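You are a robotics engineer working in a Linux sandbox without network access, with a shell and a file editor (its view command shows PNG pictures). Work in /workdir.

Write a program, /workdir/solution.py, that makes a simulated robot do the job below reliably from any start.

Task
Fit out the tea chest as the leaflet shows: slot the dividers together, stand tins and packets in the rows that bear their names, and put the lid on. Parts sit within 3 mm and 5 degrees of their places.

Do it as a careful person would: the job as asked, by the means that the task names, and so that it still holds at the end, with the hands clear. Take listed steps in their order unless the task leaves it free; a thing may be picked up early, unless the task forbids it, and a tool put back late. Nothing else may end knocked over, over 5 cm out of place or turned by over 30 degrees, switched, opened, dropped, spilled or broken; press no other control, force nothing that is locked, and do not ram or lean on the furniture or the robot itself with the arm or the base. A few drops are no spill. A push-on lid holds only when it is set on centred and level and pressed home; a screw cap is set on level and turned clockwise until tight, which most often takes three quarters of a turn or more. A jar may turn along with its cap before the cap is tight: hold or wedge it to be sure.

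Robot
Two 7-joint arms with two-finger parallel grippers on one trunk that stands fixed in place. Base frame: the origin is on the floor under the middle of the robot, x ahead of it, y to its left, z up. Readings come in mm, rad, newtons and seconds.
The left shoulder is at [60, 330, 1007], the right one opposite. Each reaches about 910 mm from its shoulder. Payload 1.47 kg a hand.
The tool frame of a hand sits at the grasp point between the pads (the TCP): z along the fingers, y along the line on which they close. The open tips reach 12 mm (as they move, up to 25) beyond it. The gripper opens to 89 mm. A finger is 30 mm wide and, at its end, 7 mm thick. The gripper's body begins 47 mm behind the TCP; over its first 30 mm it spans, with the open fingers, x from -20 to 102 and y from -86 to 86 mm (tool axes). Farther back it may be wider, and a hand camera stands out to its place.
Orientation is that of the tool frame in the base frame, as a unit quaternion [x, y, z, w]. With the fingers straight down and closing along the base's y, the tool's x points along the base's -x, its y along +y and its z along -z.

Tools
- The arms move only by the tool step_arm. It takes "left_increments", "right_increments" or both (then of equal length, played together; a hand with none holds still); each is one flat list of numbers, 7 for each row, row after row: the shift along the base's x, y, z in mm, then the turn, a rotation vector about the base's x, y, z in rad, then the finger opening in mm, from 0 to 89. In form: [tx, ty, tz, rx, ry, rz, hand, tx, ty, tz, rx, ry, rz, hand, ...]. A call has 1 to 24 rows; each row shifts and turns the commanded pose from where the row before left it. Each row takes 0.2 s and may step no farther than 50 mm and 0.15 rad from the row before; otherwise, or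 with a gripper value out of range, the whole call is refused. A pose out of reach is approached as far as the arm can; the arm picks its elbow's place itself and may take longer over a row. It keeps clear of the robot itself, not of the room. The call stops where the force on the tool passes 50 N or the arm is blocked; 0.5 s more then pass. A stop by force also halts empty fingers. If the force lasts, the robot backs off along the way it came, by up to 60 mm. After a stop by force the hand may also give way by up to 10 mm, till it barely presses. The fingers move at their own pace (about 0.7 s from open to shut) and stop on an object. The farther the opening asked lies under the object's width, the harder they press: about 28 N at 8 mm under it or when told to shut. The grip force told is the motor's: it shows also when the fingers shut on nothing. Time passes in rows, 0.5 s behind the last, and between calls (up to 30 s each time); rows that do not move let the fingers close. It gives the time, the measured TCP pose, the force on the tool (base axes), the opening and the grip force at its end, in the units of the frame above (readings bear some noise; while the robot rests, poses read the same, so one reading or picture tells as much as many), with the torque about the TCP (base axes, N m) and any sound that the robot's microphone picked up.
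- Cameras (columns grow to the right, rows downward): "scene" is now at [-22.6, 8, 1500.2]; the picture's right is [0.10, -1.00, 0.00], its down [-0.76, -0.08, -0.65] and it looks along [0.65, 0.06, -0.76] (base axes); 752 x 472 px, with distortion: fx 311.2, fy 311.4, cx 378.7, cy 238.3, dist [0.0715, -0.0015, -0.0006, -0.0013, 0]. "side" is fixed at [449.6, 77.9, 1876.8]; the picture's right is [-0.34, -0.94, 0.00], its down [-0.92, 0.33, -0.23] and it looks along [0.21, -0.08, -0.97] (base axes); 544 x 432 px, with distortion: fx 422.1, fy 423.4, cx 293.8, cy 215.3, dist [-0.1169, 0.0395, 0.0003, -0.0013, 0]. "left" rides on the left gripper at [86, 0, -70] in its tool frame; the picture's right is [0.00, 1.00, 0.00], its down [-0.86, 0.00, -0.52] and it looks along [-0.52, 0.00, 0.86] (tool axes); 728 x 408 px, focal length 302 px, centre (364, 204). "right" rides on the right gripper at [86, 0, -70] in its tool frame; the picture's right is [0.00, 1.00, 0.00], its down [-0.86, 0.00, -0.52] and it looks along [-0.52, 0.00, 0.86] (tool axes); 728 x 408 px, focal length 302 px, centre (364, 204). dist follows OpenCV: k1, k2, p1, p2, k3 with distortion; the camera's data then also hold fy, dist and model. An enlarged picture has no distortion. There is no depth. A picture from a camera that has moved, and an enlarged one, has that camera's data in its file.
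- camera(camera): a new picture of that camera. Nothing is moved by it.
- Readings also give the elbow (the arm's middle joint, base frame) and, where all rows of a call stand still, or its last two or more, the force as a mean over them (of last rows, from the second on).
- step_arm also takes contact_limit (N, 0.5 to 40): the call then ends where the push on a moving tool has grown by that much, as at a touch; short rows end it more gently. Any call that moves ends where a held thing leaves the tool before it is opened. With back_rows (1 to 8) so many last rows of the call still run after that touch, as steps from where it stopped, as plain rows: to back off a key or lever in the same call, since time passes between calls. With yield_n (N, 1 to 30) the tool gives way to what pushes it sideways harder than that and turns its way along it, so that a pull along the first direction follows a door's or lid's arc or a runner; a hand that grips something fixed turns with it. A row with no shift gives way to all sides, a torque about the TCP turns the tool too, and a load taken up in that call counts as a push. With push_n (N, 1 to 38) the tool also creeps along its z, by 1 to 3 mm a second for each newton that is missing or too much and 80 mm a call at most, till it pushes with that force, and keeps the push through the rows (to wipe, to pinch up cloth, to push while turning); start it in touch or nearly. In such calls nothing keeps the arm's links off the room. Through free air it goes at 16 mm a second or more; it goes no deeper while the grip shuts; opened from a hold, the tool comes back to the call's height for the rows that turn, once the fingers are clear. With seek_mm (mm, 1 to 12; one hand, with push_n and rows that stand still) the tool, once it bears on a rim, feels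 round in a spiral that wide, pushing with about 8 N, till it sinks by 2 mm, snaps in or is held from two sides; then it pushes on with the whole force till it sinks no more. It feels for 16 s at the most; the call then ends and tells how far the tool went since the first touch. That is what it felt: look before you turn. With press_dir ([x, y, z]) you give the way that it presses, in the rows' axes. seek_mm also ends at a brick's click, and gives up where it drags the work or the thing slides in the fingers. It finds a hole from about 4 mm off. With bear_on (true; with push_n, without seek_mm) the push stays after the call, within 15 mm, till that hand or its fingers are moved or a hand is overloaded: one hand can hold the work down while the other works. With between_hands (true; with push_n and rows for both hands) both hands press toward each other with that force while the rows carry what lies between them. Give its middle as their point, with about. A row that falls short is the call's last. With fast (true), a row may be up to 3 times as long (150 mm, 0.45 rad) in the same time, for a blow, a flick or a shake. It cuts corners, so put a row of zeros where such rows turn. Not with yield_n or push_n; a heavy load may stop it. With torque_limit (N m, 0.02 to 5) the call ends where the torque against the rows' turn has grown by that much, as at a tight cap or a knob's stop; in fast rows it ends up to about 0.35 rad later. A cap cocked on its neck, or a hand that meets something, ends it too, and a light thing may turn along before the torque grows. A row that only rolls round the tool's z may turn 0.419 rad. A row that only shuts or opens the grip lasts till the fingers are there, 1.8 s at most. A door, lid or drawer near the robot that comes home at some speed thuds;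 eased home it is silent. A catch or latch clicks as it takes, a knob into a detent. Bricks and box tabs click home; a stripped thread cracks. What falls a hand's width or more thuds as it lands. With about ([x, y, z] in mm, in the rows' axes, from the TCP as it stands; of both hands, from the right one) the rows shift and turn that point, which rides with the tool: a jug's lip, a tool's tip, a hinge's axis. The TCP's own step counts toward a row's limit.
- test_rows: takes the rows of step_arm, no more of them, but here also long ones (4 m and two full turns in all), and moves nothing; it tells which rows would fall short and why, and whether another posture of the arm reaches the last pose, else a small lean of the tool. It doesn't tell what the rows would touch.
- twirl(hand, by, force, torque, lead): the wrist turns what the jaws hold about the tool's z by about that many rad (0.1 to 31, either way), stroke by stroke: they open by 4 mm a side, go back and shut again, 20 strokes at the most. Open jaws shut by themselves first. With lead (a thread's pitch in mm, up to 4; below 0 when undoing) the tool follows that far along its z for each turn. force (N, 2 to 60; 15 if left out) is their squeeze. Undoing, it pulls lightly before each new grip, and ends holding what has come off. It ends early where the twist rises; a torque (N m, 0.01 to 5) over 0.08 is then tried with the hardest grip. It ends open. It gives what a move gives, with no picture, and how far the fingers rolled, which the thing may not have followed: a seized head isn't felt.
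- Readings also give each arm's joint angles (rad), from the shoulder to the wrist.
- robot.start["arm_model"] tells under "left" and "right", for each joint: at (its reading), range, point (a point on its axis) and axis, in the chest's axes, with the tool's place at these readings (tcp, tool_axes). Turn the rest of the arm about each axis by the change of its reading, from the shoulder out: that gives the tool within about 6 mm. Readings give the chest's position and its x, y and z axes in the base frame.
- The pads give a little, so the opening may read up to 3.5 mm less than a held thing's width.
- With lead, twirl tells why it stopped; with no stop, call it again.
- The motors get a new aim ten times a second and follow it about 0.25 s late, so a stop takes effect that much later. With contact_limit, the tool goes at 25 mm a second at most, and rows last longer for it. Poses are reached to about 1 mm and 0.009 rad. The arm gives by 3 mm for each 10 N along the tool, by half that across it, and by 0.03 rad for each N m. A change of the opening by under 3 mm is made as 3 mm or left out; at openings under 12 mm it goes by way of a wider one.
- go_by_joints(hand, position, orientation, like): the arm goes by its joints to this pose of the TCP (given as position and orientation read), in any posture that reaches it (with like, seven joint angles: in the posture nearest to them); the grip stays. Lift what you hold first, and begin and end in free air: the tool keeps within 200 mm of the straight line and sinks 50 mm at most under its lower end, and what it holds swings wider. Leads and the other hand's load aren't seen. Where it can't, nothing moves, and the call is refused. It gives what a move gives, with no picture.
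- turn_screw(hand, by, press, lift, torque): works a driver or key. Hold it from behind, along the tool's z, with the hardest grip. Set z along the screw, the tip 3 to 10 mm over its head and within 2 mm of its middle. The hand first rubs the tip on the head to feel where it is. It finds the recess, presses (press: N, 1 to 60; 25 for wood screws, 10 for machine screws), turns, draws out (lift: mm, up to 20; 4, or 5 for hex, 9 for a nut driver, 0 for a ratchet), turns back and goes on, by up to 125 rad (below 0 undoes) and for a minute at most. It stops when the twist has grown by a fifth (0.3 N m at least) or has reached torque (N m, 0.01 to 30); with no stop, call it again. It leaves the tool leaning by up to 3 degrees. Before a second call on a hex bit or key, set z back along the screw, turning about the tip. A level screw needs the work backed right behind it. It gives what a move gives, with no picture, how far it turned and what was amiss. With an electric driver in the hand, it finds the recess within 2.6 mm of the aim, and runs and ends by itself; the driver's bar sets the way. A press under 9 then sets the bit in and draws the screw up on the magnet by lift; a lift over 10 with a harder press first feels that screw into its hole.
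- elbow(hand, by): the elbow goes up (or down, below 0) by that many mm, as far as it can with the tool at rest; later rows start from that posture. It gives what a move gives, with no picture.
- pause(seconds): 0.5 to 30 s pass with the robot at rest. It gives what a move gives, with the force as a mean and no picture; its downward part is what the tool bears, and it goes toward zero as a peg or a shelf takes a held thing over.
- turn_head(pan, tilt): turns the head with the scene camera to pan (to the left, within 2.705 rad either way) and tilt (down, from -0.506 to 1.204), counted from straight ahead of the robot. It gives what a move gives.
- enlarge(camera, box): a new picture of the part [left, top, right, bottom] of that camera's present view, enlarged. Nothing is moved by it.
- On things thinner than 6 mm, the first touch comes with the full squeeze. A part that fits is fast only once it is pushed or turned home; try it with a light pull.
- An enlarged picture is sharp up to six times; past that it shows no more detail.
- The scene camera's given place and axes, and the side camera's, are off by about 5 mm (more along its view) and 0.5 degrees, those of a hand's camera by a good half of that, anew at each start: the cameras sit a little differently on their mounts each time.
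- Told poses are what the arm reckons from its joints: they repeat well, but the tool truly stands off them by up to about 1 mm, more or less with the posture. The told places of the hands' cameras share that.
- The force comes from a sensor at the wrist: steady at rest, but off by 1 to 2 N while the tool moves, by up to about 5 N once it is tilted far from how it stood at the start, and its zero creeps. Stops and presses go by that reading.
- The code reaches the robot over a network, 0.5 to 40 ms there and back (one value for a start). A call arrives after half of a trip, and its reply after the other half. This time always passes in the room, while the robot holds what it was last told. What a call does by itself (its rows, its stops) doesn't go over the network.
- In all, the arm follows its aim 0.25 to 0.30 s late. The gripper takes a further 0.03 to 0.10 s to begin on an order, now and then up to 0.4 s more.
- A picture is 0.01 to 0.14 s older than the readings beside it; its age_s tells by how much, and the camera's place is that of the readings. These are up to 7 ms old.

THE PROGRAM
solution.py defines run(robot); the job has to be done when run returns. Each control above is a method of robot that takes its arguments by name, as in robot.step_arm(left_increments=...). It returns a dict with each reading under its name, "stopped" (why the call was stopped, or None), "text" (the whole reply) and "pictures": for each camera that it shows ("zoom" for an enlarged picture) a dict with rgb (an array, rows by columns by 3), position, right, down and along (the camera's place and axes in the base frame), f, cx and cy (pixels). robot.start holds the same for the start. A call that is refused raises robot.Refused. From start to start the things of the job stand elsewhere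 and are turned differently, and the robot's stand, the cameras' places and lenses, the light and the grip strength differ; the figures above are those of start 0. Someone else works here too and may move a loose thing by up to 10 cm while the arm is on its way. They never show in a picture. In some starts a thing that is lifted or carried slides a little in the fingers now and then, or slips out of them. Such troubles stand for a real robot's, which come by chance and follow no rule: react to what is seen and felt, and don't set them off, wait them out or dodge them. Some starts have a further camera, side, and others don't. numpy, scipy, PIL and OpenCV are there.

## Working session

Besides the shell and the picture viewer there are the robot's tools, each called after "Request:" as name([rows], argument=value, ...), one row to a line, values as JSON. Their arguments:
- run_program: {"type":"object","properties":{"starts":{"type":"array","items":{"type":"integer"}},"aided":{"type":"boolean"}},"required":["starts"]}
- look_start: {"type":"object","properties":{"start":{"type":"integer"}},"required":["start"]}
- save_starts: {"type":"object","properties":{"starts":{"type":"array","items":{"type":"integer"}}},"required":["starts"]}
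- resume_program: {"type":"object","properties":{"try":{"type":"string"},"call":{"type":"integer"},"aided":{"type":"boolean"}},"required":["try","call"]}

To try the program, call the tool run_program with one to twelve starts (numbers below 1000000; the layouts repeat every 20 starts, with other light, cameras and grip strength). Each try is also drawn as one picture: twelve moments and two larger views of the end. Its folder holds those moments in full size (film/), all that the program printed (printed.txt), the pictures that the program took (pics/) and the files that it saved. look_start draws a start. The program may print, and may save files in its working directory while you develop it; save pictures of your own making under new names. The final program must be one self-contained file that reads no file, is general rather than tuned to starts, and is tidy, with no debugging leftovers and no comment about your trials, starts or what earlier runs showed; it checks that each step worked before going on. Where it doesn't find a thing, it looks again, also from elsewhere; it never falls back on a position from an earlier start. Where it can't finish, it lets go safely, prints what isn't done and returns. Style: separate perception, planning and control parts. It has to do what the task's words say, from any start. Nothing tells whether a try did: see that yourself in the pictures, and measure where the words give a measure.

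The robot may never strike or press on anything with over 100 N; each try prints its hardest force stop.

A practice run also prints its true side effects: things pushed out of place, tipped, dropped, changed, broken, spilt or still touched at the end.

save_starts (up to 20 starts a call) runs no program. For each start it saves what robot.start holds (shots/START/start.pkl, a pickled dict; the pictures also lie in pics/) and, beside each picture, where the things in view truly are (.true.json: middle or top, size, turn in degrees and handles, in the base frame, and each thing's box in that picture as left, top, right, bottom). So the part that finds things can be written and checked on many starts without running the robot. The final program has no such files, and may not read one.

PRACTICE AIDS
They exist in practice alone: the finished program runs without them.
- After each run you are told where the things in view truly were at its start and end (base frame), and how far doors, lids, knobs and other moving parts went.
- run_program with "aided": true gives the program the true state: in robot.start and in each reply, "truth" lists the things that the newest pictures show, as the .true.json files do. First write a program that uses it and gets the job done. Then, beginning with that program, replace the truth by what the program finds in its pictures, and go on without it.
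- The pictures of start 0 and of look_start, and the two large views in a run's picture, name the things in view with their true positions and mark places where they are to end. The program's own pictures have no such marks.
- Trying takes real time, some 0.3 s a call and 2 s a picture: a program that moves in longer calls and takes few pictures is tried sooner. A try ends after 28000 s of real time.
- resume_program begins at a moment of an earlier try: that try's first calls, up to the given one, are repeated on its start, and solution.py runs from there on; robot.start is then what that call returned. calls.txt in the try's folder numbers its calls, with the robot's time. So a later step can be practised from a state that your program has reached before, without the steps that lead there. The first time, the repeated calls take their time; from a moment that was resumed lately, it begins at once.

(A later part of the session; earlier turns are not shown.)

```bash
cd /workdir; wc -l src/*.py; cat mk; cat src/00_head.py src/10_geometry.py src/20_shapes.py
```

```text
   12 src/00_head.py
   84 src/10_geometry.py
  243 src/20_shapes.py
  321 src/30_vision.py
  389 src/40_world.py
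  218 src/50_planning.py
  174 src/60_control.py
  137 src/65_lookout.py
  188 src/70_skills.py
   97 src/80_job.py
 1863 total
#!/bin/bash
cd /workdir; if [ "$1" = final ]; then cat src/*.py > solution.py; else cat src/*.py dev/shim.py > solution.py; fi; python3 -c "import solution" && wc -l solution.py
"""Fit out the tea chest: two long and three short dividers, twelve tins and packets, the lid.

Parts of this file: geometry, shapes, perception, planning, control, and the job itself.
Lengths are in mm, forces in N, angles in rad unless a name or a comment says degrees.
"""
import functools
import itertools

import cv2
import numpy as np
from scipy.spatial.transform import Rotation


# ======================================================================================
# Geometry
# ======================================================================================

X, Y, Z = np.eye(3)
DEG = np.pi / 180


def unit(v):
    v = np.asarray(v, float)
    return v / np.maximum(np.linalg.norm(v, axis=-1, keepdims=True), 1e-12)


def length(v):
    return float(np.linalg.norm(v))


def turn(vector):
    """The rotation matrix (or matrices) of a rotation vector (or vectors)."""
    return Rotation.from_rotvec(vector).as_matrix()


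def turn_of(matrix):
    return Rotation.from_matrix(matrix).as_rotvec()


def angle(a, b):
    return float(np.arccos(np.clip(unit(a) @ unit(b), -1, 1)))


def heading(v):
    return float(np.arctan2(v[1], v[0]))


class Pose:
    """A place p and axes R (as columns). Calling it maps own points to outer ones."""

    def __init__(self, p=(0, 0, 0), R=None):
        self.p = np.array(p, float)
        self.R = np.eye(3) if R is None else np.array(R, float)

    def __call__(self, points):
        return np.asarray(points, float) @ self.R.T + self.p

    def __matmul__(self, other):
        return Pose(self(other.p), self.R @ other.R)

    def __add__(self, shift):
        return Pose(self.p + shift, self.R)

    def inverse(self):
        return Pose(-self.p @ self.R, self.R.T)

    def local(self, points):
        return (np.asarray(points, float) - self.p) @ self.R

    def turned(self, vector, about=None):
        """Turned by a rotation vector in outer axes, about a point (else its own place)."""
        about = self.p if about is None else about
        R = turn(vector)
        return Pose(about + R @ (self.p - about), R @ self.R)

    def turn_to(self, other):
        return turn_of(other.R @ self.R.T)

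    def toward(self, other, share):
        return self.turned(share * self.turn_to(other)) + share * (other.p - self.p)

    x = property(lambda self: self.R[:, 0])
    y = property(lambda self: self.R[:, 1])
    z = property(lambda self: self.R[:, 2])


def level_pose(p, yaw=0.0):
    return Pose(p, turn(yaw * Z))


def axes_from(z, x):
    """Axes with this z, and x as near as can be to the given one."""
    z = unit(z)
    y = unit(np.cross(z, x))
    return np.column_stack([np.cross(y, z), y, z])


# ======================================================================================
# Shapes: the parts of the kit and the robot's own body
# ======================================================================================

# Colours as (hue in degrees, hue tolerance, least saturation).
COLOURS = {"blue": (222, 24, 0.25), "green": (115, 45, 0.28),
           "yellow": (46, 11, 0.70), "red": (0, 11, 0.58),
           "pale wood": (35, 9, 0.30), "red wood": (18, 9, 0.45)}

BOARD_TINT = np.array([1.32, 1.0, 0.665])     # red, green and blue of the board under the kit

CELL = 66.0                     # pitch of the chest's cells
FLOOR = 8.0                     # heights over the chest's underside
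LEDGE = 15.0
RIM = 34.0
INNER = (96.0, 129.0)           # half sizes of the chest's inside
OUTER = (112.0, 145.0)          # half sizes of its base, and of the lid
STRIP = (-99.0, 27.0)           # the rows' colour strips on the front wall: x, half length
ROWS = CELL * np.array([1.5, 0.5, -0.5, -1.5])
KNOB = (70.0, 13.5)             # the head of the lid's knob: height over the lid's foot, radius


def block(x, y, z):
    """A box as its low and high corner. Each side is a range, or a half size."""
    spans = [sorted(s) if np.ndim(s) else (-s, s) for s in (x, y, z)]
    return np.array(spans, float).T


def block_distance(blocks, points):
    out = np.maximum(blocks[:, None, 0] - points, points - blocks[:, None, 1])
    return (np.linalg.norm(np.maximum(out, 0), axis=2) + np.minimum(out.max(2), 0)).min(0)


def rectangle(hx, hy, cx=0.0, cy=0.0):
    return np.array([(-hx, -hy), (hx, -hy), (hx, hy), (-hx, hy)]) + (cx, cy)


def circle(radius, corners=36):
    angles = np.arange(corners) * 2 * np.pi / corners
    return radius / np.cos(np.pi / corners) * np.column_stack([np.cos(angles), np.sin(angles)])


def outward(outline):
    """The outward normals of the sides of an anticlockwise outline."""
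    sides = unit(np.roll(outline, -1, 0) - outline)
    return np.column_stack([sides[:, 1], -sides[:, 0], np.zeros(len(sides))])


def loop(outline, z, face=None, side=1):
    """Edges round an outline at height z, between its sides and a level face.

    An edge is (start, end, normal, other normal, seen only as a silhouette).
    """
    corners = np.column_stack([outline, np.full(len(outline), z)])
    return [(a, b, side * n if side else face, side * n if face is None else face, False)
            for a, b, n in zip(corners, np.roll(corners, -1, 0), outward(outline))]


def uprights(outline, low, high, smooth=False):
    normals = outward(outline)
    return [(np.array([*c, low]), np.array([*c, high]), n, m, smooth)
            for c, n, m in zip(outline, normals, np.roll(normals, 1, 0))]


def prism(outline, half):
    return loop(outline, half, Z) + loop(outline, -half, -Z) + uprights(outline, -half, half)


def box_surface(box, spacing, share=1.0):
    """Points on the faces of a box, and their normals."""
    middle, half = box.mean(0), (box[1] - box[0]) / 2
    ticks = [np.linspace(-share * h, share * h, int(np.ceil(2 * h / spacing)) + 1) for h in half]
    faces = [(middle + point, side * np.eye(3)[k]) for k in range(3) for side in (-1, 1)
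             for point in itertools.product(*ticks[:k], [side * half[k]], *ticks[k + 1:])]
    return tuple(map(np.array, zip(*faces)))


class Shape:
    """A kind of part: points along its edges, solid blocks and, maybe, a coloured skin."""

    def __init__(self, name, half, edges, blocks=None, colour=None, is_round=False):
        self.name, self.half, self.colour, self.is_round = name, np.array(half), colour, is_round
        self.blocks = np.array([block(*half)] if blocks is None else blocks)
        self.hull, self.convex = self.blocks, blocks is None
        self.radius = length(self.half)
        self.corners = np.array(list(itertools.product(
            *zip(self.blocks[:, 0].min(0), self.blocks[:, 1].max(0)))))
        self.core = np.concatenate([box_surface(box.mean(0) + 0.65 * (box - box.mean(0)), 12)[0]
                                    for box in self.blocks])
        rows = []
        for start, end, normal, other, smooth in edges:
            size = length(end - start)
            count = max(1, round(size / (10 if smooth else np.clip(size / 35, 2.5, 6.0))))
            rows += [(start + (end - start) * (i + 0.5) / count, unit(end - start),
                      normal, other, smooth) for i in range(count)]
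        rows = [rows[i] for i in np.random.default_rng(0).permutation(len(rows))]
        self.points, self.along, self.normal, self.other, self.smooth = map(np.array, zip(*rows))
        if is_round:
            ring = np.column_stack([unit(circle(1, 12)), np.zeros(12)])
            self.skin = np.concatenate([ring * 23 + h * half[2] * Z for h in (-0.3, 0.45, 0.75)]
                                       + [ring * r + half[2] * Z for r in (11, 17)])
            self.skin_normal = np.concatenate([ring] * 3 + [np.tile(Z, (24, 1))])
        elif colour:
            self.skin, self.skin_normal = box_surface(block(*half), 16, 0.75)


def make_chest():
    ix, iy = INNER
    edges = (loop(rectangle(ix, iy), RIM, Z, -1) + loop(rectangle(ix, iy), FLOOR, None, -1)
             + loop(rectangle(ix + 6, iy + 6), RIM, Z) + loop(rectangle(ix + 8, iy + 8), RIM - 2, Z)
             + loop(rectangle(ix + 8, iy + 8), LEDGE) + loop(rectangle(*OUTER), LEDGE, Z)
             + loop(rectangle(*OUTER), 0) + uprights(rectangle(*OUTER), 0, LEDGE))
    blocks = [block(*OUTER, (0, FLOOR))]
    for side in (-1, 1):
        for width, top in ((6, RIM), (8, RIM - 2), (16, LEDGE)):
            blocks += [block((side * ix, side * (ix + width)), iy + width, (0, top)),
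                       block(ix + width, (side * iy, side * (iy + width)), (0, top))]
        for x in (-39, -27, 27, 39):
            edges += loop(rectangle(1, 2, x, side * (iy - 2)), RIM, Z, 0)
    for y in ROWS:
        edges += loop(rectangle(3, STRIP[1], STRIP[0], y), RIM, Z, 0)
    return Shape("chest", (*OUTER, RIM), edges, blocks)


def make_lid():
    ox, oy = OUTER
    top, wall = 49.5, 7.0
    edges = (loop(rectangle(ox, oy), top, Z) + loop(rectangle(ox - wall, oy - wall), top, Z, -1)
             + loop(rectangle(ox, oy), 0) + loop(rectangle(ox - wall, oy - wall), 0, None, -1)
             + uprights(rectangle(ox, oy), 0, top))
    blocks = [block(KNOB[1], KNOB[1], (KNOB[0] - 5, KNOB[0] + 5))]
    for side in (-1, 1):
        blocks += [block((side * (ox - wall), side * ox), oy, (0, top)),
                   block(ox, (side * (oy - wall), side * oy), (0, top))]
    lid = Shape("lid", (ox, oy, top), edges, blocks)
    lid.hull = np.array(blocks + [block(ox, oy, (top - 3, top))])      # with its clear pane
    return lid


def make_divider(name, colour, half_length, slots, slot_side, flare):
    """A board along x, 6 thick and 28 high, slotted half way from its upper or lower side."""
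    half_slot, half_height = 3.4, 14.0
    outline = [(-half_length, half_height), (-half_length, -half_height)]
    for x in slots:
        notch = [(half_slot + flare, -half_height), (half_slot, 2 * flare - half_height)]
        notch = notch[:2 if flare else 1] + [(half_slot, 0)]
        outline += [(x - u, v) for u, v in notch] + [(x + u, v) for u, v in notch[::-1]]
    outline += [(half_length, -half_height), (half_length, half_height)]
    stand = turn(-slot_side * np.pi / 2 * X)
    edges = [(*(stand @ v for v in edge[:4]), False) for edge in prism(np.array(outline), 3.0)]
    ends = [-half_length, *(x + s * half_slot for x in slots for s in (-1, 1)), half_length]
    blocks = [block(half_length, 3, (0, -slot_side * half_height))]
    blocks += [block(span, 3, half_height) for span in zip(ends[::2], ends[1::2])]
    return Shape(name, (half_length, 3.0, half_height), edges, blocks, colour)


def band(outline, half_height):
    """The edges of the printed band near the foot of a tin or packet."""
    return loop(outline, -0.64 * half_height) + loop(outline, -0.44 * half_height)


def make_tin(name, colour, height):
    top, rim, body = height / 2, circle(23.4), circle(23.0)
    edges = (loop(rim, top - 0.5, Z) + loop(circle(19.9), top, Z, 0) + loop(rim, 0.7 - top, -Z)
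             + uprights(body, -top, top, smooth=True) + band(body, top))
    return Shape(name, (23.5, 23.5, top), edges, colour=colour, is_round=True)


def make_packet(name, colour):
    edges = prism(rectangle(21.7, 21.7), 24.7) + band(rectangle(22, 22), 25)
    return Shape(name, (22.0, 22.0, 25.0), edges, colour=colour)


CHEST = make_chest()
LID = make_lid()
LONG = make_divider("long divider", "pale wood", 128.5, (-CELL, 0, CELL), 1, 1.6)
SHORT = make_divider("short divider", "red wood", 95.2, (-CELL / 2, CELL / 2), -1, 0)
HOLDER = Shape("holder", (7.0, 9.6, 5.0), prism(rectangle(7, 9.6), 5),
               [block(7, (3.6, 9.6), 5), block(7, (-9.6, -3.6), 5)])
GOODS = (make_tin("milk tin", "blue", 48), make_tin("cocoa tin", "green", 52),
         make_packet("tea packet", "yellow"), make_packet("sugar packet", "red"))
DIVIDERS = (LONG, SHORT)
KIT = {LID: 1, LONG: 2, SHORT: 3, **dict.fromkeys(GOODS, 3)}


class Thing:
    """A part and where it is."""

    def __init__(self, shape, pose):
        self.shape, self.pose = shape, pose
        self.held = False               # in a hand
        self.seated = False             # slotted home, and so a part of the chest

    @property
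    def solid(self):
        return self.pose, self.shape.blocks

    @property
    def corners(self):
        return self.pose(self.shape.corners)

    def distance(self, points):
        """From each point to the thing; below zero inside it."""
        local = self.pose.local(points)
        if self.shape.is_round:
            local = np.column_stack([np.hypot(*local.T[:2]), 0 * local[:, 1], local[:, 2]])
        return block_distance(self.shape.hull, local)


SIDES = {"left": 1, "right": -1}
SHOULDER = {side: np.array([60.0, 330.0 * sign, 1007.0]) for side, sign in SIDES.items()}
EYE = Pose((86.4, 0.0, -70.4), axes_from((-0.518, 0, 0.855), Y))    # hand camera, tool frame


def fingertip(opening):
    """How far the finger tips reach beyond the TCP."""
    return float(np.sqrt(55.0 ** 2 - (opening / 2 - 8.6) ** 2) - 29.9)


def hand_blocks(opening):
    """Fingers, gripper body, camera and wrist, in the tool frame."""
    tip, gap = fingertip(opening), opening / 2
    blocks = [block(20, 58 + 0.63 * gap, (-77, -47)), block(42, 64, (-250, -77)),
              block((70, 104), 20, (-104, -56)), block((-72, 80), 25, (-175, -104))]
    for side in (-1, 1):
        blocks += [block(15, (side * gap, side * (gap + 7)), (tip - 38, tip)),
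                   block(9, (side * gap, side * (gap + 13)), (tip - 38, tip - 8)),
                   block(18, (side * (gap + 2), side * (gap + 24)), (-47, tip - 32)),
                   block(18, (side * (gap + 2), side * (gap + 42)), (-47, tip - 48))]
    return np.array(blocks)


def arm_solids(side, tool, opening, elbow):
    """The hand and, roughly, the links of an arm as solids."""
    flange = tool((0, 0, -247))
    wrist = flange + 76 * unit(np.cross(tool.z, np.cross(SHOULDER[side] - flange, tool.z)))
    solids = [(tool, hand_blocks(opening))]
    for a, b, width in ((SHOULDER[side], elbow, 55), (elbow, wrist, 58), (wrist, flange, 48)):
        link = Pose((a + b) / 2, axes_from(b - a, np.cross(b - a, Z) + 1e-3 * Y))
        solids.append((link, block(width, width, length(b - a) / 2 + 35)[None]))
    return solids
```

```bash
cd /workdir; cat src/30_vision.py
```

```text
# ======================================================================================
# Perception I: fitting shapes to pictures
# ======================================================================================

ORIENTATIONS = 12               # bins for the direction of an edge in a picture
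CHROMA = 2.0                    # how much more an edge in colour counts than one in brightness
GRAZE = 0.2                     # the sine of the flattest angle at which a face's edges are used


def ray_entry(eye, rays, solids, shrink=0.0):
    """For each ray, the multiple of it at which it first enters one of the solids."""
    first = np.full(len(rays), np.inf)
    directions = unit(rays)
    for pose, blocks in solids:
        low, high = blocks[:, 0].min(0), blocks[:, 1].max(0)
        to_middle = pose((low + high) / 2) - eye
        aside = to_middle @ to_middle - np.maximum(directions @ to_middle, 0) ** 2
        near = np.flatnonzero(aside < length(high - low) ** 2 / 4)
        if not len(near):
            continue
        origin, slope = pose.local(eye), 1 / (rays[near] @ pose.R + 1e-12)
        enter, leave = -np.inf, np.inf
        for k in range(3):
            a = np.outer(blocks[:, 0, k] + shrink - origin[k], slope[:, k])
            b = np.outer(blocks[:, 1, k] - shrink - origin[k], slope[:, k])
            enter, leave = np.maximum(enter, np.minimum(a, b)), np.minimum(leave, np.maximum(a, b))
        enter = np.where((enter < leave) & (enter > 0), enter, np.inf).min(0)
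        first[near] = np.minimum(first[near], enter)
    return first


class Slack:
    """An unknown small motion, shift then turn, with the spread (mm, degrees) it may have."""

    def __init__(self, shift, turning):
        self.sigma = np.r_[np.broadcast_to(shift, 3), np.broadcast_to(turning, 3) * DEG] + 1e-6
        self.value = np.zeros(6)

    def set(self, value):
        self.value = value


class Mount(Slack):
    """How a camera differs from its data: a small motion, and gains that undo its colour cast."""

    gains = np.ones(3, np.float32)


class Guess(Slack):
    """A thing's pose as a motion from a prior pose, along the given axes (else the base's).

    Riders are things that move along with it.
    """

    def __init__(self, thing, shift, turning, axes=None, about=None, riders=()):
        super().__init__(shift, turning)
        self.thing, self.prior = thing, thing.pose
        self.axes = np.eye(3) if axes is None else axes
        self.about = thing.pose.p if about is None else about
        self.riders = {rider: thing.pose.inverse() @ rider.pose for rider in riders}

    def poses(self, values):
        R = turn(values[:, 3:] @ self.axes.T)
        p = self.about + R @ (self.prior.p - self.about) + values[:, :3] @ self.axes.T
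        return p, R @ self.prior.R

    def set(self, value):
        self.value = value
        p, R = self.poses(value[None])
        self.thing.pose = Pose(p[0], R[0])
        for rider, local in self.riders.items():
            rider.pose = self.thing.pose @ local


class View:
    """A picture with its camera. The mount corrects the camera, the slack this picture alone."""

    def __init__(self, picture, mount, robot_solids):
        self.rgb = np.ascontiguousarray(picture["rgb"], np.uint8)
        self.size = np.array(self.rgb.shape[1::-1])
        self.f, self.centre = picture["f"], np.array([picture["cx"], picture["cy"]])
        axes = np.column_stack([picture["right"], picture["down"], picture["along"]])
        self.told = Pose(picture["position"], Rotation.from_matrix(axes).as_matrix())
        self.mount, self.slack, self.robot_solids = mount, Slack(0, 0), robot_solids
        self.image = cv2.GaussianBlur(self.rgb.astype(np.float32), (0, 0), 0.7)
        self._distances, self._masks = None, {}

    @property
    def pose(self):
        motion = self.mount.value + self.slack.value
        return self.told @ Pose(motion[:3], turn(motion[3:]))

    def move_to(self, pose):
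        motion = self.told.inverse() @ pose
        self.slack.value = np.r_[motion.p, turn_of(motion.R)] - self.mount.value

    def fix(self):
        """Keep the camera where it is now."""
        pose, self.slack = self.pose, Slack(0, 0)
        self.told = pose @ self.pose.inverse() @ self.told

    def pixels(self, seen):
        return self.centre + self.f * seen[..., :2] / np.maximum(seen[..., 2:], 1e-3)

    def project(self, points):
        return self.pixels(self.pose.local(points))

    def rays(self, pixels):
        flat = (np.asarray(pixels, float) - self.centre) / self.f
        return np.concatenate([flat, np.ones_like(flat[..., :1])], -1) @ self.pose.R.T

    def on_plane(self, pixels, z):
        eye, rays = self.pose.p, self.rays(pixels)
        return eye + rays * ((z - eye[2]) / rays[..., 2:])

    def inside(self, pixels, margin=4):
        return ((pixels > margin) & (pixels < self.size - margin)).all(-1)

    def sample(self, image, pixels):
        at = (pixels - 0.5).astype(np.float32)
        return cv2.remap(image, at[..., 0], at[..., 1], cv2.INTER_LINEAR,
                         borderMode=cv2.BORDER_REPLICATE)

    def mask(self, colour):
        if colour not in self._masks:
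            hsv = cv2.cvtColor(self.image * self.mount.gains / 255, cv2.COLOR_RGB2HSV)
            hue, tolerance, saturation = COLOURS[colour]
            self._masks[colour] = ((abs((hsv[..., 0] - hue + 180) % 360 - 180) < tolerance)
                                   & (hsv[..., 1] > saturation) & (hsv[..., 2] > 0.08))
        return self._masks[colour]

    @property
    def distances(self):
        """For each direction, each pixel's distance to the nearest edge that runs that way."""
        if self._distances is None:
            smooth = cv2.GaussianBlur(self.image, (0, 0), 0.7)
            grey = smooth.mean(2, keepdims=True)
            smooth, gain = grey + CHROMA * (smooth - grey), 1 / (0.5 + grey / 200)
            gx, gy = (cv2.Sobel(smooth, -1, *d) * gain for d in ((1, 0), (0, 1)))
            xx, yy, xy = ((a * b).sum(2) for a, b in ((gx, gx), (gy, gy), (gx, gy)))
            across, strength = 0.5 * np.arctan2(2 * xy, xx - yy), np.sqrt(xx + yy)
            least = max(26.0, 2.6 * float(np.median(strength)))
            edges = cv2.Canny((strength * np.cos(across)).astype(np.int16),
                              (strength * np.sin(across)).astype(np.int16),
                              least, 1.7 * least, L2gradient=True) > 0
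            bins = (across + np.pi / 2) * ORIENTATIONS / np.pi
            gap = [abs((bins - k + ORIENTATIONS / 2) % ORIENTATIONS - ORIENTATIONS / 2)
                   for k in range(ORIENTATIONS)]
            self._distances = np.array([
                cv2.distanceTransform(np.uint8(~(edges & (g < 1.1))), cv2.DIST_L2, 3) for g in gap])
        return self._distances

    def depth_map(self, solids, step=4):
        """The depth at which each pixel meets the robot or one of these solids."""
        grid = np.stack(np.meshgrid(*(np.arange(step / 2, n + step, step) for n in self.size)), -1)
        depth = ray_entry(self.pose.p, self.rays(grid.reshape(-1, 2)), solids + self.robot_solids)
        return depth.reshape(grid.shape[:2]).repeat(step, 0).repeat(step, 1)

    def edge_offsets(self, pixels, normals, window):
        """How far along each normal the nearest strong edge lies, and its strength."""
        steps = np.arange(-np.ceil(window.max()) - 1, np.ceil(window.max()) + 1.01, 0.5)
        across = pixels[:, None] + steps[:, None] * normals[:, None]
        tangents = normals[:, None, ::-1] * (-1, 1)
        profile = sum(self.sample(self.image, across + k * tangents) for k in (-1.5, 0, 1.5)) / 3
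        slope = np.linalg.norm(profile[:, 2:] - profile[:, :-2], axis=2)
        before, here, after, steps = slope[:, :-2], slope[:, 1:-1], slope[:, 2:], steps[2:-2]
        peak = (here > before) & (here >= after) & (abs(steps) <= window[:, None])
        merit = peak * here * np.exp(-0.5 * (steps / (0.6 * window[:, None])) ** 2)
        best = np.arange(len(pixels)), merit.argmax(1)
        bend = np.minimum(before[best] - 2 * here[best] + after[best], -1e-6)
        offsets = steps[best[1]] + 0.25 * (before[best] - after[best]) / bend
        return np.where(peak[best], offsets, 0), peak[best] * here[best]


def facing(shape, eyes, count=None):
    """Which edge points show from eyes given in the shape's frame, and not just at a graze."""
    points = shape.points[:count]
    first, second = (eyes @ n.T - (points * n).sum(1) for n in (shape.normal[:count], shape.other[:count]))
    graze = GRAZE * np.linalg.norm(eyes, axis=-1, keepdims=True)
    return np.where(shape.smooth[:count], first * second < 0, np.maximum(first, second) > graze)


def agreement(view, depth, shape, p, R, tolerance, count=300):
    """For poses p, R: how well the edges, and the colour, match; and how many points show."""
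    camera = view.pose
    R, p = np.float32(camera.R.T @ R), np.float32(camera.local(p))
    eyes = -np.einsum("ni,nij->nj", p, R)

    def look_up(points, shown):
        seen = np.float32(points) @ R.transpose(0, 2, 1) + p[:, None]
        pixels = view.pixels(seen)
        shown = shown & view.inside(pixels) & (seen[..., 2] > 20)
        u, v = (np.where(shown, pixels[..., k], 0).astype(int) for k in (0, 1))
        return seen, u, v, shown & (depth[v, u] > seen[..., 2] - 3)

    seen, u, v, shown = look_up(shape.points[:count], facing(shape, eyes, count))
    along = np.float32(shape.along[:count]) @ R.transpose(0, 2, 1)
    du, dv = (along[..., k] * seen[..., 2] - seen[..., k] * along[..., 2] for k in (0, 1))
    bins = np.rint(np.arctan2(dv, du) * (ORIENTATIONS / np.pi)).astype(int) % ORIENTATIONS
    reach = np.maximum(tolerance * view.f / np.maximum(seen[..., 2], 20), 1.5) + 0.7
    match = np.clip(1.3 * (1 - view.distances[bins, v, u] / reach), 0, 1)
    sums = [(match * shown).sum(1), shown.sum(1), np.zeros(len(p)), np.zeros(len(p))]
    if shape.colour:
        front = eyes @ shape.skin_normal.T > (shape.skin * shape.skin_normal).sum(1) + 30
        _, u, v, shown = look_up(shape.skin, front)
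        sums[2:] = (view.mask(shape.colour)[v, u] & shown).sum(1), shown.sum(1)
    return np.array(sums, float)


class Scorer:
    """Rates poses of a shape against some views, with other things in the way."""

    def __init__(self, views, shape, others):
        self.views, self.shape = views, shape
        self.depths = [view.depth_map([thing.solid for thing in others]) for view in views]

    def sums(self, p, R, tolerance, count=300):
        return np.concatenate([
            sum(agreement(view, depth, self.shape, p[i:i + 1000], R[i:i + 1000], tolerance, count)
                for view, depth in zip(self.views, self.depths))
            for i in range(0, len(p), 1000)], 1)

    def __call__(self, p, R, tolerance, count=300):
        edges, shown, colour, skin = self.sums(p, R, tolerance, count)
        score = edges / (shown + 0.1 * min(count, len(self.shape.points)))
        return (score + colour / (skin + 4)) / 2 if self.shape.colour else score

    def of(self, pose):
        """The share of a pose's visible edges that the pictures bear out, if its colour shows."""
        edges, shown, colour, skin = self.sums(pose.p[None], pose.R[None], 1.0, 900)[:, 0]
        return float(edges / (shown + 6) * min(1, 4 * (colour + 1) / (skin + 4)))


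def search(scorer, guess, starts=None, draws=1200, keep=12):
    """Set a guess to the best pose within about twice its spread, from coarse to fine."""
    random = np.random.default_rng(1)
    reach = max(guess.sigma[:3].max(), guess.sigma[3:].max() * guess.thing.shape.radius * 0.6)
    best, share = np.zeros((1, 6)) if starts is None else starts, 1.0
    while True:
        tolerance = max(1.0, 0.6 * share * reach)
        values = best[random.integers(len(best), size=draws)]
        values = np.concatenate([best, values + share * guess.sigma * random.normal(size=(draws, 6))])
        score = scorer(*guess.poses(values), min(tolerance, 5.0))
        score -= 0.004 * ((values / guess.sigma) ** 2).sum(1)
        best = values[np.argsort(-score)[:keep]]
        if share * reach < 0.5:
            break
        share, draws = share * 0.55, max(300, draws // 2)
    guess.set(best[0])


def slide_along(scorer, guess):
    """Move a long thing lengthwise to where it fits best. Tells whether that is elsewhere."""
    values = np.tile(guess.value, (81, 1))
    slides = np.linspace(-20, 20, 81)
    values[:, :3] += np.outer(slides, guess.thing.pose.x @ guess.axes)
    best = np.argmax(scorer(*guess.poses(values), 1.0, 900) - 0.012 * (abs(slides) > 1))
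    if abs(slides[best]) > 1:
        guess.set(values[best])
    return abs(slides[best]) > 1


def edge_residuals(view, thing, others, window):
    """Edge points of a thing, their slopes (pixels per mm), offsets (pixels) and weights."""
    shape, pose, camera = thing.shape, thing.pose, view.pose
    points = pose(shape.points)
    seen = camera.local(points)
    use = facing(shape, pose.local(camera.p)) & view.inside(view.pixels(seen)) & (seen[:, 2] > 20)
    solids = [t.solid for t in others if t is not thing or not shape.convex] + view.robot_solids
    use[use] = ray_entry(camera.p, points[use] - camera.p, solids, shrink=0.3) > 1
    if not use.any():
        return None
    points, seen, along = points[use], seen[use], shape.along[use] @ pose.R.T @ camera.R
    across = np.cross(seen, along)
    across /= np.maximum(np.linalg.norm(across[:, :2], axis=1, keepdims=True), 1e-9)
    scale = view.f / seen[:, 2]
    offsets, strength = view.edge_offsets(view.pixels(seen), across[:, :2],
                                          np.clip(window * scale, 1.6, 12))
    noise = np.hypot(0.25, 0.15 * scale)
    weights = np.clip(strength / 10 - 0.2, 0, 1) / (3 * noise) ** 2
    return points, across @ camera.R.T * scale[:, None], offsets, weights, noise + window * scale / 8


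def fit(views, guesses, things, mounts=(), windows=(1.5, 1.2, 0.9, 0.7, 0.6)):
    """Refine the guesses, the views' slack and these camera mounts on the pictures' edges."""
    unknowns = [*guesses, *mounts, *(view.slack for view in views)]
    columns = {id(u): slice(6 * i, 6 * i + 6) for i, u in enumerate(unknowns)}
    sigma = np.concatenate([u.sigma for u in unknowns])
    fitted = [(guess, thing) for guess in guesses for thing in (guess.thing, *guess.riders)
              if thing is guess.thing or thing.seated]

    def motion(slopes, points, centre, axes):
        return np.hstack([slopes @ axes, np.cross(points - centre, slopes) @ axes])

    for window in windows:
        rows = []
        for view, (guess, thing) in itertools.product(views, fitted):
            found = edge_residuals(view, thing, things, window)
            if found is None:
                continue
            points, slopes = found[:2]
            jacobian = np.zeros((len(points), len(sigma)))
            pivot = guess.about + guess.axes @ guess.value[:3]
            jacobian[:, columns[id(guess)]] = motion(slopes, points, pivot, guess.axes)
            for unknown in (view.slack, view.mount):
                if id(unknown) in columns:
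                    jacobian[:, columns[id(unknown)]] = -motion(slopes, points, view.pose.p, view.pose.R)
            rows.append((jacobian * sigma, *found[2:]))
        if not rows:
            return
        jacobian, offsets, weights, usual = map(np.concatenate, zip(*rows))
        so_far = np.concatenate([u.value for u in unknowns]) / sigma
        step = np.zeros(len(sigma))
        for _ in range(4):
            robust = weights / (1 + ((offsets - jacobian @ step) / usual) ** 2)
            weighted = jacobian.T * robust
            step = np.linalg.solve(weighted @ jacobian + np.eye(len(sigma)), weighted @ offsets - so_far)
        for unknown in unknowns:
            unknown.set(unknown.value + (step * sigma)[columns[id(unknown)]])
```

```bash
cd /workdir; cat src/40_world.py
```

```text
# ======================================================================================
# Perception II: finding the parts and keeping track of them
# ======================================================================================

SEEN = 0.5                      # the least score at which a thing counts as seen


def rest_height(shape, attitude):
    return -(shape.corners @ attitude[2]).min()


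@functools.lru_cache(maxsize=None)
def attitudes(shape, any_way_up):
    """The turns in which a tin or packet is looked for."""
    spins = [turn(spin * DEG * Z) for spin in range(0, 1 if shape.is_round else 90, 18)]
    tilts = np.linspace(0, np.pi, 9) if any_way_up else [0]
    return [turn(yaw * Z) @ turn(tilt * X) @ spin for tilt in tilts for spin in spins
            for yaw in np.linspace(0, 2 * np.pi, 1 + int(17 * np.sin(tilt)), endpoint=False)]


def flips(shape):
    """The turns that stand a tin or packet on another face and leave its outline much the same."""
    quarters = [] if shape.is_round else [side * np.pi / 2 * axis for side in (-1, 1) for axis in (X, Y)]
    return [Pose(R=turn(vector)) for vector in (np.pi * X, *quarters)]


def line_candidates(view, shape, floors, any_way_up):
    """Poses that lay an upper edge of the shape along a straight line of the picture."""
    found = []
    grey = cv2.cvtColor(view.rgb, cv2.COLOR_RGB2GRAY)
    lines = cv2.createLineSegmentDetector().detect(grey)[0]
    lines = np.zeros((0, 2, 2)) if lines is None else lines.reshape(-1, 2, 2) + 0.5
    for quarters, floor in itertools.product(range(4 if any_way_up and shape in DIVIDERS else 1), floors):
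        attitude = turn(quarters * np.pi / 2 * X)
        half = abs(attitude) @ shape.half
        z = floor + rest_height(shape, attitude)
        for a, b in view.on_plane(lines, z + half[2]):
            size, along = length(b - a), unit(b - a)
            for k in (0, 1):
                if not 45 < size < 2 * half[k] + 8:
                    continue
                R = turn((heading(along) - k * np.pi / 2) * Z) @ attitude
                play = max(half[k] - size / 2, 0)
                for slide in np.linspace(-play, play, int(play / 3) + 2):
                    for side in (-1, 1):
                        p = (a + b) / 2 + slide * along + side * half[1 - k] * np.cross(Z, along)
                        found.append(((p[0], p[1], z), R))
    return found


def colour_spots(views, shape, floors, known):
    """Likely middles of a tin or packet: where the views show its colour, and no known one explains it."""
    votes, points = [], []
    for view in views:
        width, height = view.size
        taken = np.isfinite(view.depth_map([t.solid for t in known if t.shape in GOODS]))
        free = np.float32(view.mask(shape.colour) & ~taken[:height, :width])
        step = max(2, int(6 * view.f / length(view.on_plane(view.size / 2, floors[0]) - view.pose.p)))
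        dense = cv2.blur(free, (6 * step, 6 * step))
        pixels = np.argwhere(dense[::step, ::step] > 0.35)[:, ::-1] * step + 0.5
        points += [view.on_plane(pixels, floor + shape.half[2]) for floor in floors]
        votes.append(dense)
    points = np.concatenate(points)
    share, count = np.zeros((2, len(points)))
    for view, dense in zip(views, votes):
        pixels, eye = view.project(points), view.pose.p
        shown = view.inside(pixels) & (ray_entry(eye, points - eye, view.robot_solids) > 1)
        share[shown] += dense[tuple(pixels[shown].astype(int).T[::-1])]
        count += shown
    return points, share / (count + 0.3)


def best_apart(p, scores, count, apart, R=None):
    """The indices of the best places, no two of them nearer than a distance unless turned otherwise."""
    chosen, left = [], np.argsort(-scores)
    while len(left) and len(chosen) < count:
        chosen.append(left[0])
        differs = np.linalg.norm(p[left] - p[left[0]], axis=1) > apart
        left = left[differs if R is None else differs | (R[left, :, 2] @ R[left[0], :, 2] < 0.7)]
    return chosen


def find_chest(view):
    """The chest, from the four colour strips in a line on its front wall; or None."""
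    strips = []
    for colour in (shape.colour for shape in GOODS):
        count, labels = cv2.connectedComponents(np.uint8(view.mask(colour)))
        for label in range(1, count):
            pixels = np.argwhere(labels == label)[:, ::-1] + 0.5
            if len(pixels) >= 12:
                thin, wide = np.sqrt(np.linalg.eigvalsh(np.cov(pixels.T)) + 0.05)
                if wide > 3 * thin and wide > 3:
                    strips.append((colour, pixels.mean(0), wide * np.sqrt(12)))
    best, best_score = None, SEEN
    for (colour, a, size), (other, b, _) in itertools.permutations(strips, 2):
        if colour == other or not 0.9 < length(b - a) / size < 1.7:
            continue
        for apart in (2, 3):
            for _, c, _ in strips:
                if length(a + apart * (b - a) - c) < 0.2 * size:
                    chest, score = chest_at_strips(view, a, c, apart)
                    if score > best_score:
                        best, best_score = chest, score
    return best


def chest_at_strips(view, first, later, apart):
    """The best chest for two strips that lie so many rows apart, and its score."""
    eye = view.pose.p
    a, b = view.on_plane(np.array([first, later]), eye[2] - 1) - eye
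    a, b = eye + np.array([a, b]) * apart * CELL / length(b - a)
    R = turn((heading(a - b) - np.pi / 2) * Z)
    scorer, results = Scorer([view], CHEST, []), []
    for row in ROWS[:len(ROWS) - apart]:
        chest = Thing(CHEST, Pose(a - R @ (STRIP[0], row, RIM), R))
        guess = Guess(chest, (2, 2, 12), (0, 0, 1), axes_from(a - eye, X))
        guess.sigma[3:] = 0.5 * DEG
        search(scorer, guess, draws=300)
        results.append((chest, scorer.of(chest.pose)))
    chest, score = max(results, key=lambda result: result[1])
    return Thing(CHEST, level_pose(chest.pose.p, heading(chest.pose.x))), score


def word_turn(view, thing):
    """By how much to turn a tin's or packet's frame so that the word on top runs along -y.

    Gives None where the word can't be read.
    """
    top = thing.pose @ Pose(thing.shape.half[2] * Z)
    ticks = np.linspace(18, -18, 73)
    x, y = np.meshgrid(ticks, ticks, indexing="ij")
    pixels = view.project(top(np.stack([x, y, 0 * x], -1)))
    if not view.inside(pixels).all() or angle(top.z, view.pose.p - top.p) > 60 * DEG:
        return None
    face = view.sample(view.image, pixels)
    ink = np.linalg.norm(face - cv2.medianBlur(np.uint8(face), 25), axis=2) * (np.hypot(x, y) < 17.5)
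    word = np.zeros((60, 260), np.uint8)
    cv2.putText(word, thing.shape.name.split()[0].upper(), (8, 50), cv2.FONT_HERSHEY_SIMPLEX, 1.8, 255, 8)
    left, upper, width, height = cv2.boundingRect(word)
    word = word[upper:upper + height, left:left + width]
    inked = np.argwhere(ink > 0.5 * np.percentile(ink, 97)) - 36.0
    spread, directions = np.linalg.eigh(inked.T @ inked / len(inked))
    size = np.clip(np.rint(np.sqrt(spread[::-1]) * (3.5, 3.3)), 4, 72).astype(int)
    word = np.float32(cv2.resize(word, tuple(size), interpolation=cv2.INTER_AREA))
    slant = np.degrees(np.arctan2(*directions[:, 1]))
    matches = {}
    for degrees in (slant + half + fine for half in (0, 180) for fine in range(-5, 6)):
        upright = cv2.warpAffine(np.float32(ink), cv2.getRotationMatrix2D((36, 36), degrees, 1), (73, 73))
        matches[degrees] = cv2.matchTemplate(upright, word, cv2.TM_CCOEFF_NORMED).max()
    degrees = max(matches, key=matches.get)
    if matches[degrees] < 0.4:
        return None
    return -DEG * (degrees if thing.shape.is_round else 90 * round(degrees / 90))


class World:
    """What is known of the chest and the parts round it."""

    def __init__(self, chest):
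        self.chest, self.things, self.rows = chest, [chest], None
        self.table = chest.pose.p[2]

    def besides(self, thing):
        return [other for other in self.things if other is not thing]

    def of_kind(self, shape):
        return [thing for thing in self.things if thing.shape is shape]

    def missing(self):
        return [shape for shape, count in KIT.items() for _ in range(count - len(self.of_kind(shape)))]

    def in_chest(self, thing):
        return bool((abs(self.chest.pose.local(thing.pose.p)[:2]) < OUTER).all())

    def score(self, views, thing):
        return Scorer(views, thing.shape, self.besides(thing)).of(thing.pose)

    def shows(self, views, thing):
        """The share of a thing's edge points that these views can show, summed over them."""
        scorer = Scorer(views, thing.shape, self.besides(thing))
        return scorer.sums(thing.pose.p[None], thing.pose.R[None], 1.0)[1, 0] / min(300, len(thing.shape.points))

    def sight_chest(self, view, calibrated=True):
        """Where one view alone sees the chest, or None."""
        seen, others = Thing(CHEST, self.chest.pose), self.besides(self.chest)
        scorer, found = Scorer([view], CHEST, others), {}

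        def try_out(guess, draws):
            search(scorer, guess, draws=draws)
            fit([view], [guess], others + [seen])
            found[seen.pose] = scorer.of(seen.pose)

        for spread in (2.5,) if calibrated else (20, 10):
            try_out(Guess(seen, (spread, spread, min(spread, 10)), (0, 0, spread / 9)), int(300 * spread))
        first = max(found, key=found.get)
        sight = first.p - view.pose.p
        # The chest's many parallel edges match in part at slightly wrong distances as well.
        for share in () if calibrated else np.linspace(-0.03, 0.03, 8):
            seen.pose = first + share * sight
            try_out(Guess(seen, (1.5, 1.5, length(sight) / 300), 0.6, axes_from(sight, X)), 500)
        return max(found, key=found.get) if max(found.values()) >= SEEN else None

    def register(self, view, seen):
        """Move a view's camera so that the chest, which it sees at some pose, is where it belongs."""
        view.move_to(self.chest.pose @ seen.inverse() @ view.pose)

    def calibrate(self, views):
        """Place the chest on the table and correct the cameras' mounts. Gives the views used."""
        self.chest.pose.p[2] = self.table
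        seen = {view: self.sight_chest(view, calibrated=False) for view in views}
        used = [view for view in views if seen[view]]
        if not used:
            return []
        weights = [length(seen[view].p - view.pose.p) ** -2 for view in used]
        p, x = np.average([(seen[view].p, seen[view].x) for view in used], 0, weights)
        self.chest.pose = level_pose((*p[:2], self.table), heading(x))
        mounts = {view.mount: [other for other in used if other.mount is view.mount] for view in used}
        for mount, own in mounts.items():
            for view in own:
                self.register(view, seen[view])
            shared = np.mean([view.slack.value for view in own], 0)
            mount.set(mount.value + shared)
            for view in own:
                view.slack.value, view.slack.sigma = view.slack.value - shared, Slack(0.35, 0.04).sigma
        fit(used, [Guess(self.chest, (20, 20, 0.05), (0, 0, 3))], [self.chest], list(mounts),
            (1.5, 1.5, 1.2, 1, 0.8, 0.6, 0.6))
        for mount, own in mounts.items():
            self.balance(mount, own)
        return [view for view in used if self.score([view], self.chest) >= SEEN]

    def balance(self, mount, views):
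        """Undo a camera's colour cast, by the board round the chest."""
        outline = rectangle(*np.add(OUTER, 14))
        ring = np.concatenate([np.linspace(a, b, 30) for a, b in zip(outline, np.roll(outline, 1, 0))])
        points, seen = self.chest.pose(np.column_stack([ring, np.zeros(len(ring))])), []
        for view in views:
            pixels, eye = view.project(points), view.pose.p
            clear = ray_entry(eye, points - eye, [self.chest.solid] + view.robot_solids) > 1
            seen += list(view.sample(view.image, pixels[None])[0, clear & view.inside(pixels)] + 1)
        if len(seen) > 20:
            tint = np.median([colour / colour[1] for colour in seen], 0)
            mount.gains = np.float32(np.clip(BOARD_TINT / tint, 0.75, 1.3))

    def align(self, views):
        """Shift each of these views a little, so that it agrees with the known things."""
        for view in views:
            view.slack = Slack(1.5, 0.2)
        fit(views, [Guess(thing, 0.01, 0.01) for thing in self.things if thing.shape is not HOLDER],
            self.things, windows=(3, 2.5, 2, 1.5, 1, 0.7))
        for view in views:
            view.fix()

    def read_rows(self, view):
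        """Which goods each row is marked for."""
        along = np.linspace(-0.8, 0.8, 9) * STRIP[1]
        pixels = view.project(self.chest.pose([[(STRIP[0], y + d, RIM) for d in along] for y in ROWS]))
        share = {shape: view.sample(np.float32(view.mask(shape.colour)), pixels).mean(1) for shape in GOODS}
        self.rows = max(itertools.permutations(GOODS),
                        key=lambda order: sum(share[shape][i] for i, shape in enumerate(order)))

    def level(self, thing):
        """Set a thing that nearly stands on the table or in the chest exactly so. Tells if it does."""
        pose, floor = thing.pose, self.table
        if thing.shape in KIT and self.in_chest(thing):
            floor = self.chest.pose.p[2] + (LEDGE if thing.shape is LID else FLOOR)
        z = floor + rest_height(thing.shape, np.eye(3))
        if abs(pose.p[2] - z) > 2.5 or (1 - pose.z[2] ** 2) * thing.shape.radius ** 2 > 4 or pose.z[2] < 0:
            return False
        thing.pose = level_pose((*pose.p[:2], z), heading(pose.x))
        return True

    def resting_guess(self, thing, shift, turning):
        """A guess for a thing that is not held: level things only slide and turn."""
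        if thing.shape in DIVIDERS and self.in_chest(thing):
            return Guess(thing, (0.4, 0.6, shift), (2, turning, 0.3), thing.pose.R)
        if not self.level(thing):
            return self.free_guess(thing, shift, turning)
        if thing.shape is LID and self.in_chest(thing):
            return Guess(thing, shift, 0.7)
        return Guess(thing, (shift, shift, 0.3), (0, 0, 0 if thing.shape.is_round else turning))

    @staticmethod
    def free_guess(thing, shift, turning):
        own = (3 * turning if thing.shape in DIVIDERS else turning, turning,
               0 if thing.shape.is_round else turning)
        return Guess(thing, shift, own, thing.pose.R)

    def chest_guess(self, shift, turning, without=None):
        contents = [t for t in self.besides(without) if t.shape in KIT and self.in_chest(t) and not t.held]
        guess = Guess(self.chest, (shift, shift, 0.5), (0, 0, turning), riders=contents)
        guess.prior = guess.prior + (self.table - guess.prior.p[2]) * Z
        guess.value[2] = self.chest.pose.p[2] - self.table
        return guess

    def track(self, views, guess, anchored=False, least=SEEN):
        """Find a thing near its known pose; where it is not seen the pose stays as it was.

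        Anchored, the chest is fitted along with it, so the two agree closely.
        """
        thing = guess.thing
        scorer = Scorer(views, thing.shape, self.besides(thing))
        guesses = [guess, self.chest_guess(1, 0.2, thing)] if anchored else [guess]
        unknowns = guesses + [view.slack for view in views]
        things = self.things + [thing] * (thing not in self.things)
        before = [unknown.value for unknown in unknowns]
        best, best_score = before, 0.0
        for searching in (False, True):
            if searching:
                search(scorer, guess, draws=600 if thing.shape in GOODS else 1500)
            fit(views, guesses, things)
            if thing.shape in DIVIDERS and slide_along(scorer, guess):
                fit(views, guesses, things)
            score = scorer.of(thing.pose)
            if score > best_score + 0.02:
                best, best_score = [unknown.value for unknown in unknowns], score
            for unknown, value in zip(unknowns, before):
                unknown.set(value)
        for unknown, value in zip(unknowns, best if best_score >= least else before):
            unknown.set(value)
        return best_score

    def move_chest(self, pose):
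        """Take the chest, with what stands in it, to be at another pose."""
        self.chest_guess(0, 0).set(np.r_[(pose.p - self.chest.pose.p)[:2], 0, 0, 0, self.chest.pose.turn_to(pose)[2]])

    def track_chest(self, views):
        """Follow the chest, and with it what stands in it. Tells whether it was seen."""
        return any(self.track(views, self.chest_guess(shift, shift / 3)) >= SEEN for shift in (1.5, 7))

    def overlaps(self, thing):
        """Whether a thing would take up the room of a known one."""
        return any((a.distance(b.pose(b.shape.core)) < -0.5).mean() > 0.06
                   for other in self.besides(thing) if other.shape is not HOLDER
                   for a, b in ((other, thing), (thing, other)))

    def candidates(self, views, shape, any_way_up):
        """Likely poses of a missing shape anywhere in these views."""
        wanted, scorer = self.missing().count(shape), Scorer(views, shape, self.things)
        floors = self.table + (np.arange(0, 57, 8 if shape in GOODS else 11) if any_way_up else np.zeros(1))

        def best_of(found, count):
            if not found:
                return []
            p, R = map(np.array, zip(*found))
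            return [Pose(p[i], R[i]) for i in best_apart(p, scorer(p, R, 4.5, 120), count, 14, R)]

        if shape not in GOODS:
            lines = [pose for view in views for pose in line_candidates(view, shape, floors, any_way_up)]
            return best_of(lines, 2 * wanted + 5)
        points, votes = colour_spots(views, shape, floors, self.things)
        poses = []
        for i in best_apart(points, votes, 2 * wanted + 1, 30):
            near = np.linalg.norm(points - points[i], axis=1) < 22
            spots = points[near][best_apart(points[near], votes[near], 40, 6 if any_way_up else 3)]
            poses += best_of(list(itertools.product(spots, attitudes(shape, any_way_up))), 1 + any_way_up)
        return poses

    def rate(self, views, shape, pose, any_way_up):
        """Fit a new thing near a pose. Gives its score and the thing."""
        thing = Thing(shape, pose)
        guess = (self.free_guess if any_way_up else self.resting_guess)(
            thing, 4, 8 if shape in GOODS else 3 if any_way_up else 0.8)
        score = self.track(views, guess, least=0)
        in_view = np.any([view.inside(view.project(thing.corners)) for view in views], 0).mean()
        return score * (in_view > 0.7), thing

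    def find(self, views, shape, any_way_up):
        """Add the missing things of a kind: those that stand upright on the table, or all."""
        if shape not in self.missing():
            return
        rated = [self.rate(views, shape, pose, free) for free in {False, any_way_up}
                 for pose in self.candidates(views, shape, free)]
        if any_way_up and shape in GOODS:
            p, scores = np.array([t.pose.p for _, t in rated]), np.array([score for score, _ in rated])
            for i in best_apart(p, scores, self.missing().count(shape) + 1, 30):
                rated += [self.rate(views, shape, rated[i][1].pose @ flip, True)
                          for flip in flips(shape) if scores[i] > 0.35]
        for score, thing in sorted(rated, key=lambda pair: -pair[0]):
            if score > SEEN and shape in self.missing() and not self.overlaps(thing):
                self.level(thing)
                self.things.append(thing)

    def add_holders(self):
        """The blocks between which the dividers stand at first."""
        for thing in [t for t in self.things if t.shape in DIVIDERS and not self.in_chest(t)]:
            x = thing.shape.half[0] - 27
            self.things += [Thing(HOLDER, thing.pose @ Pose((side * x, 0, -9))) for side in (-1, 1)]
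```

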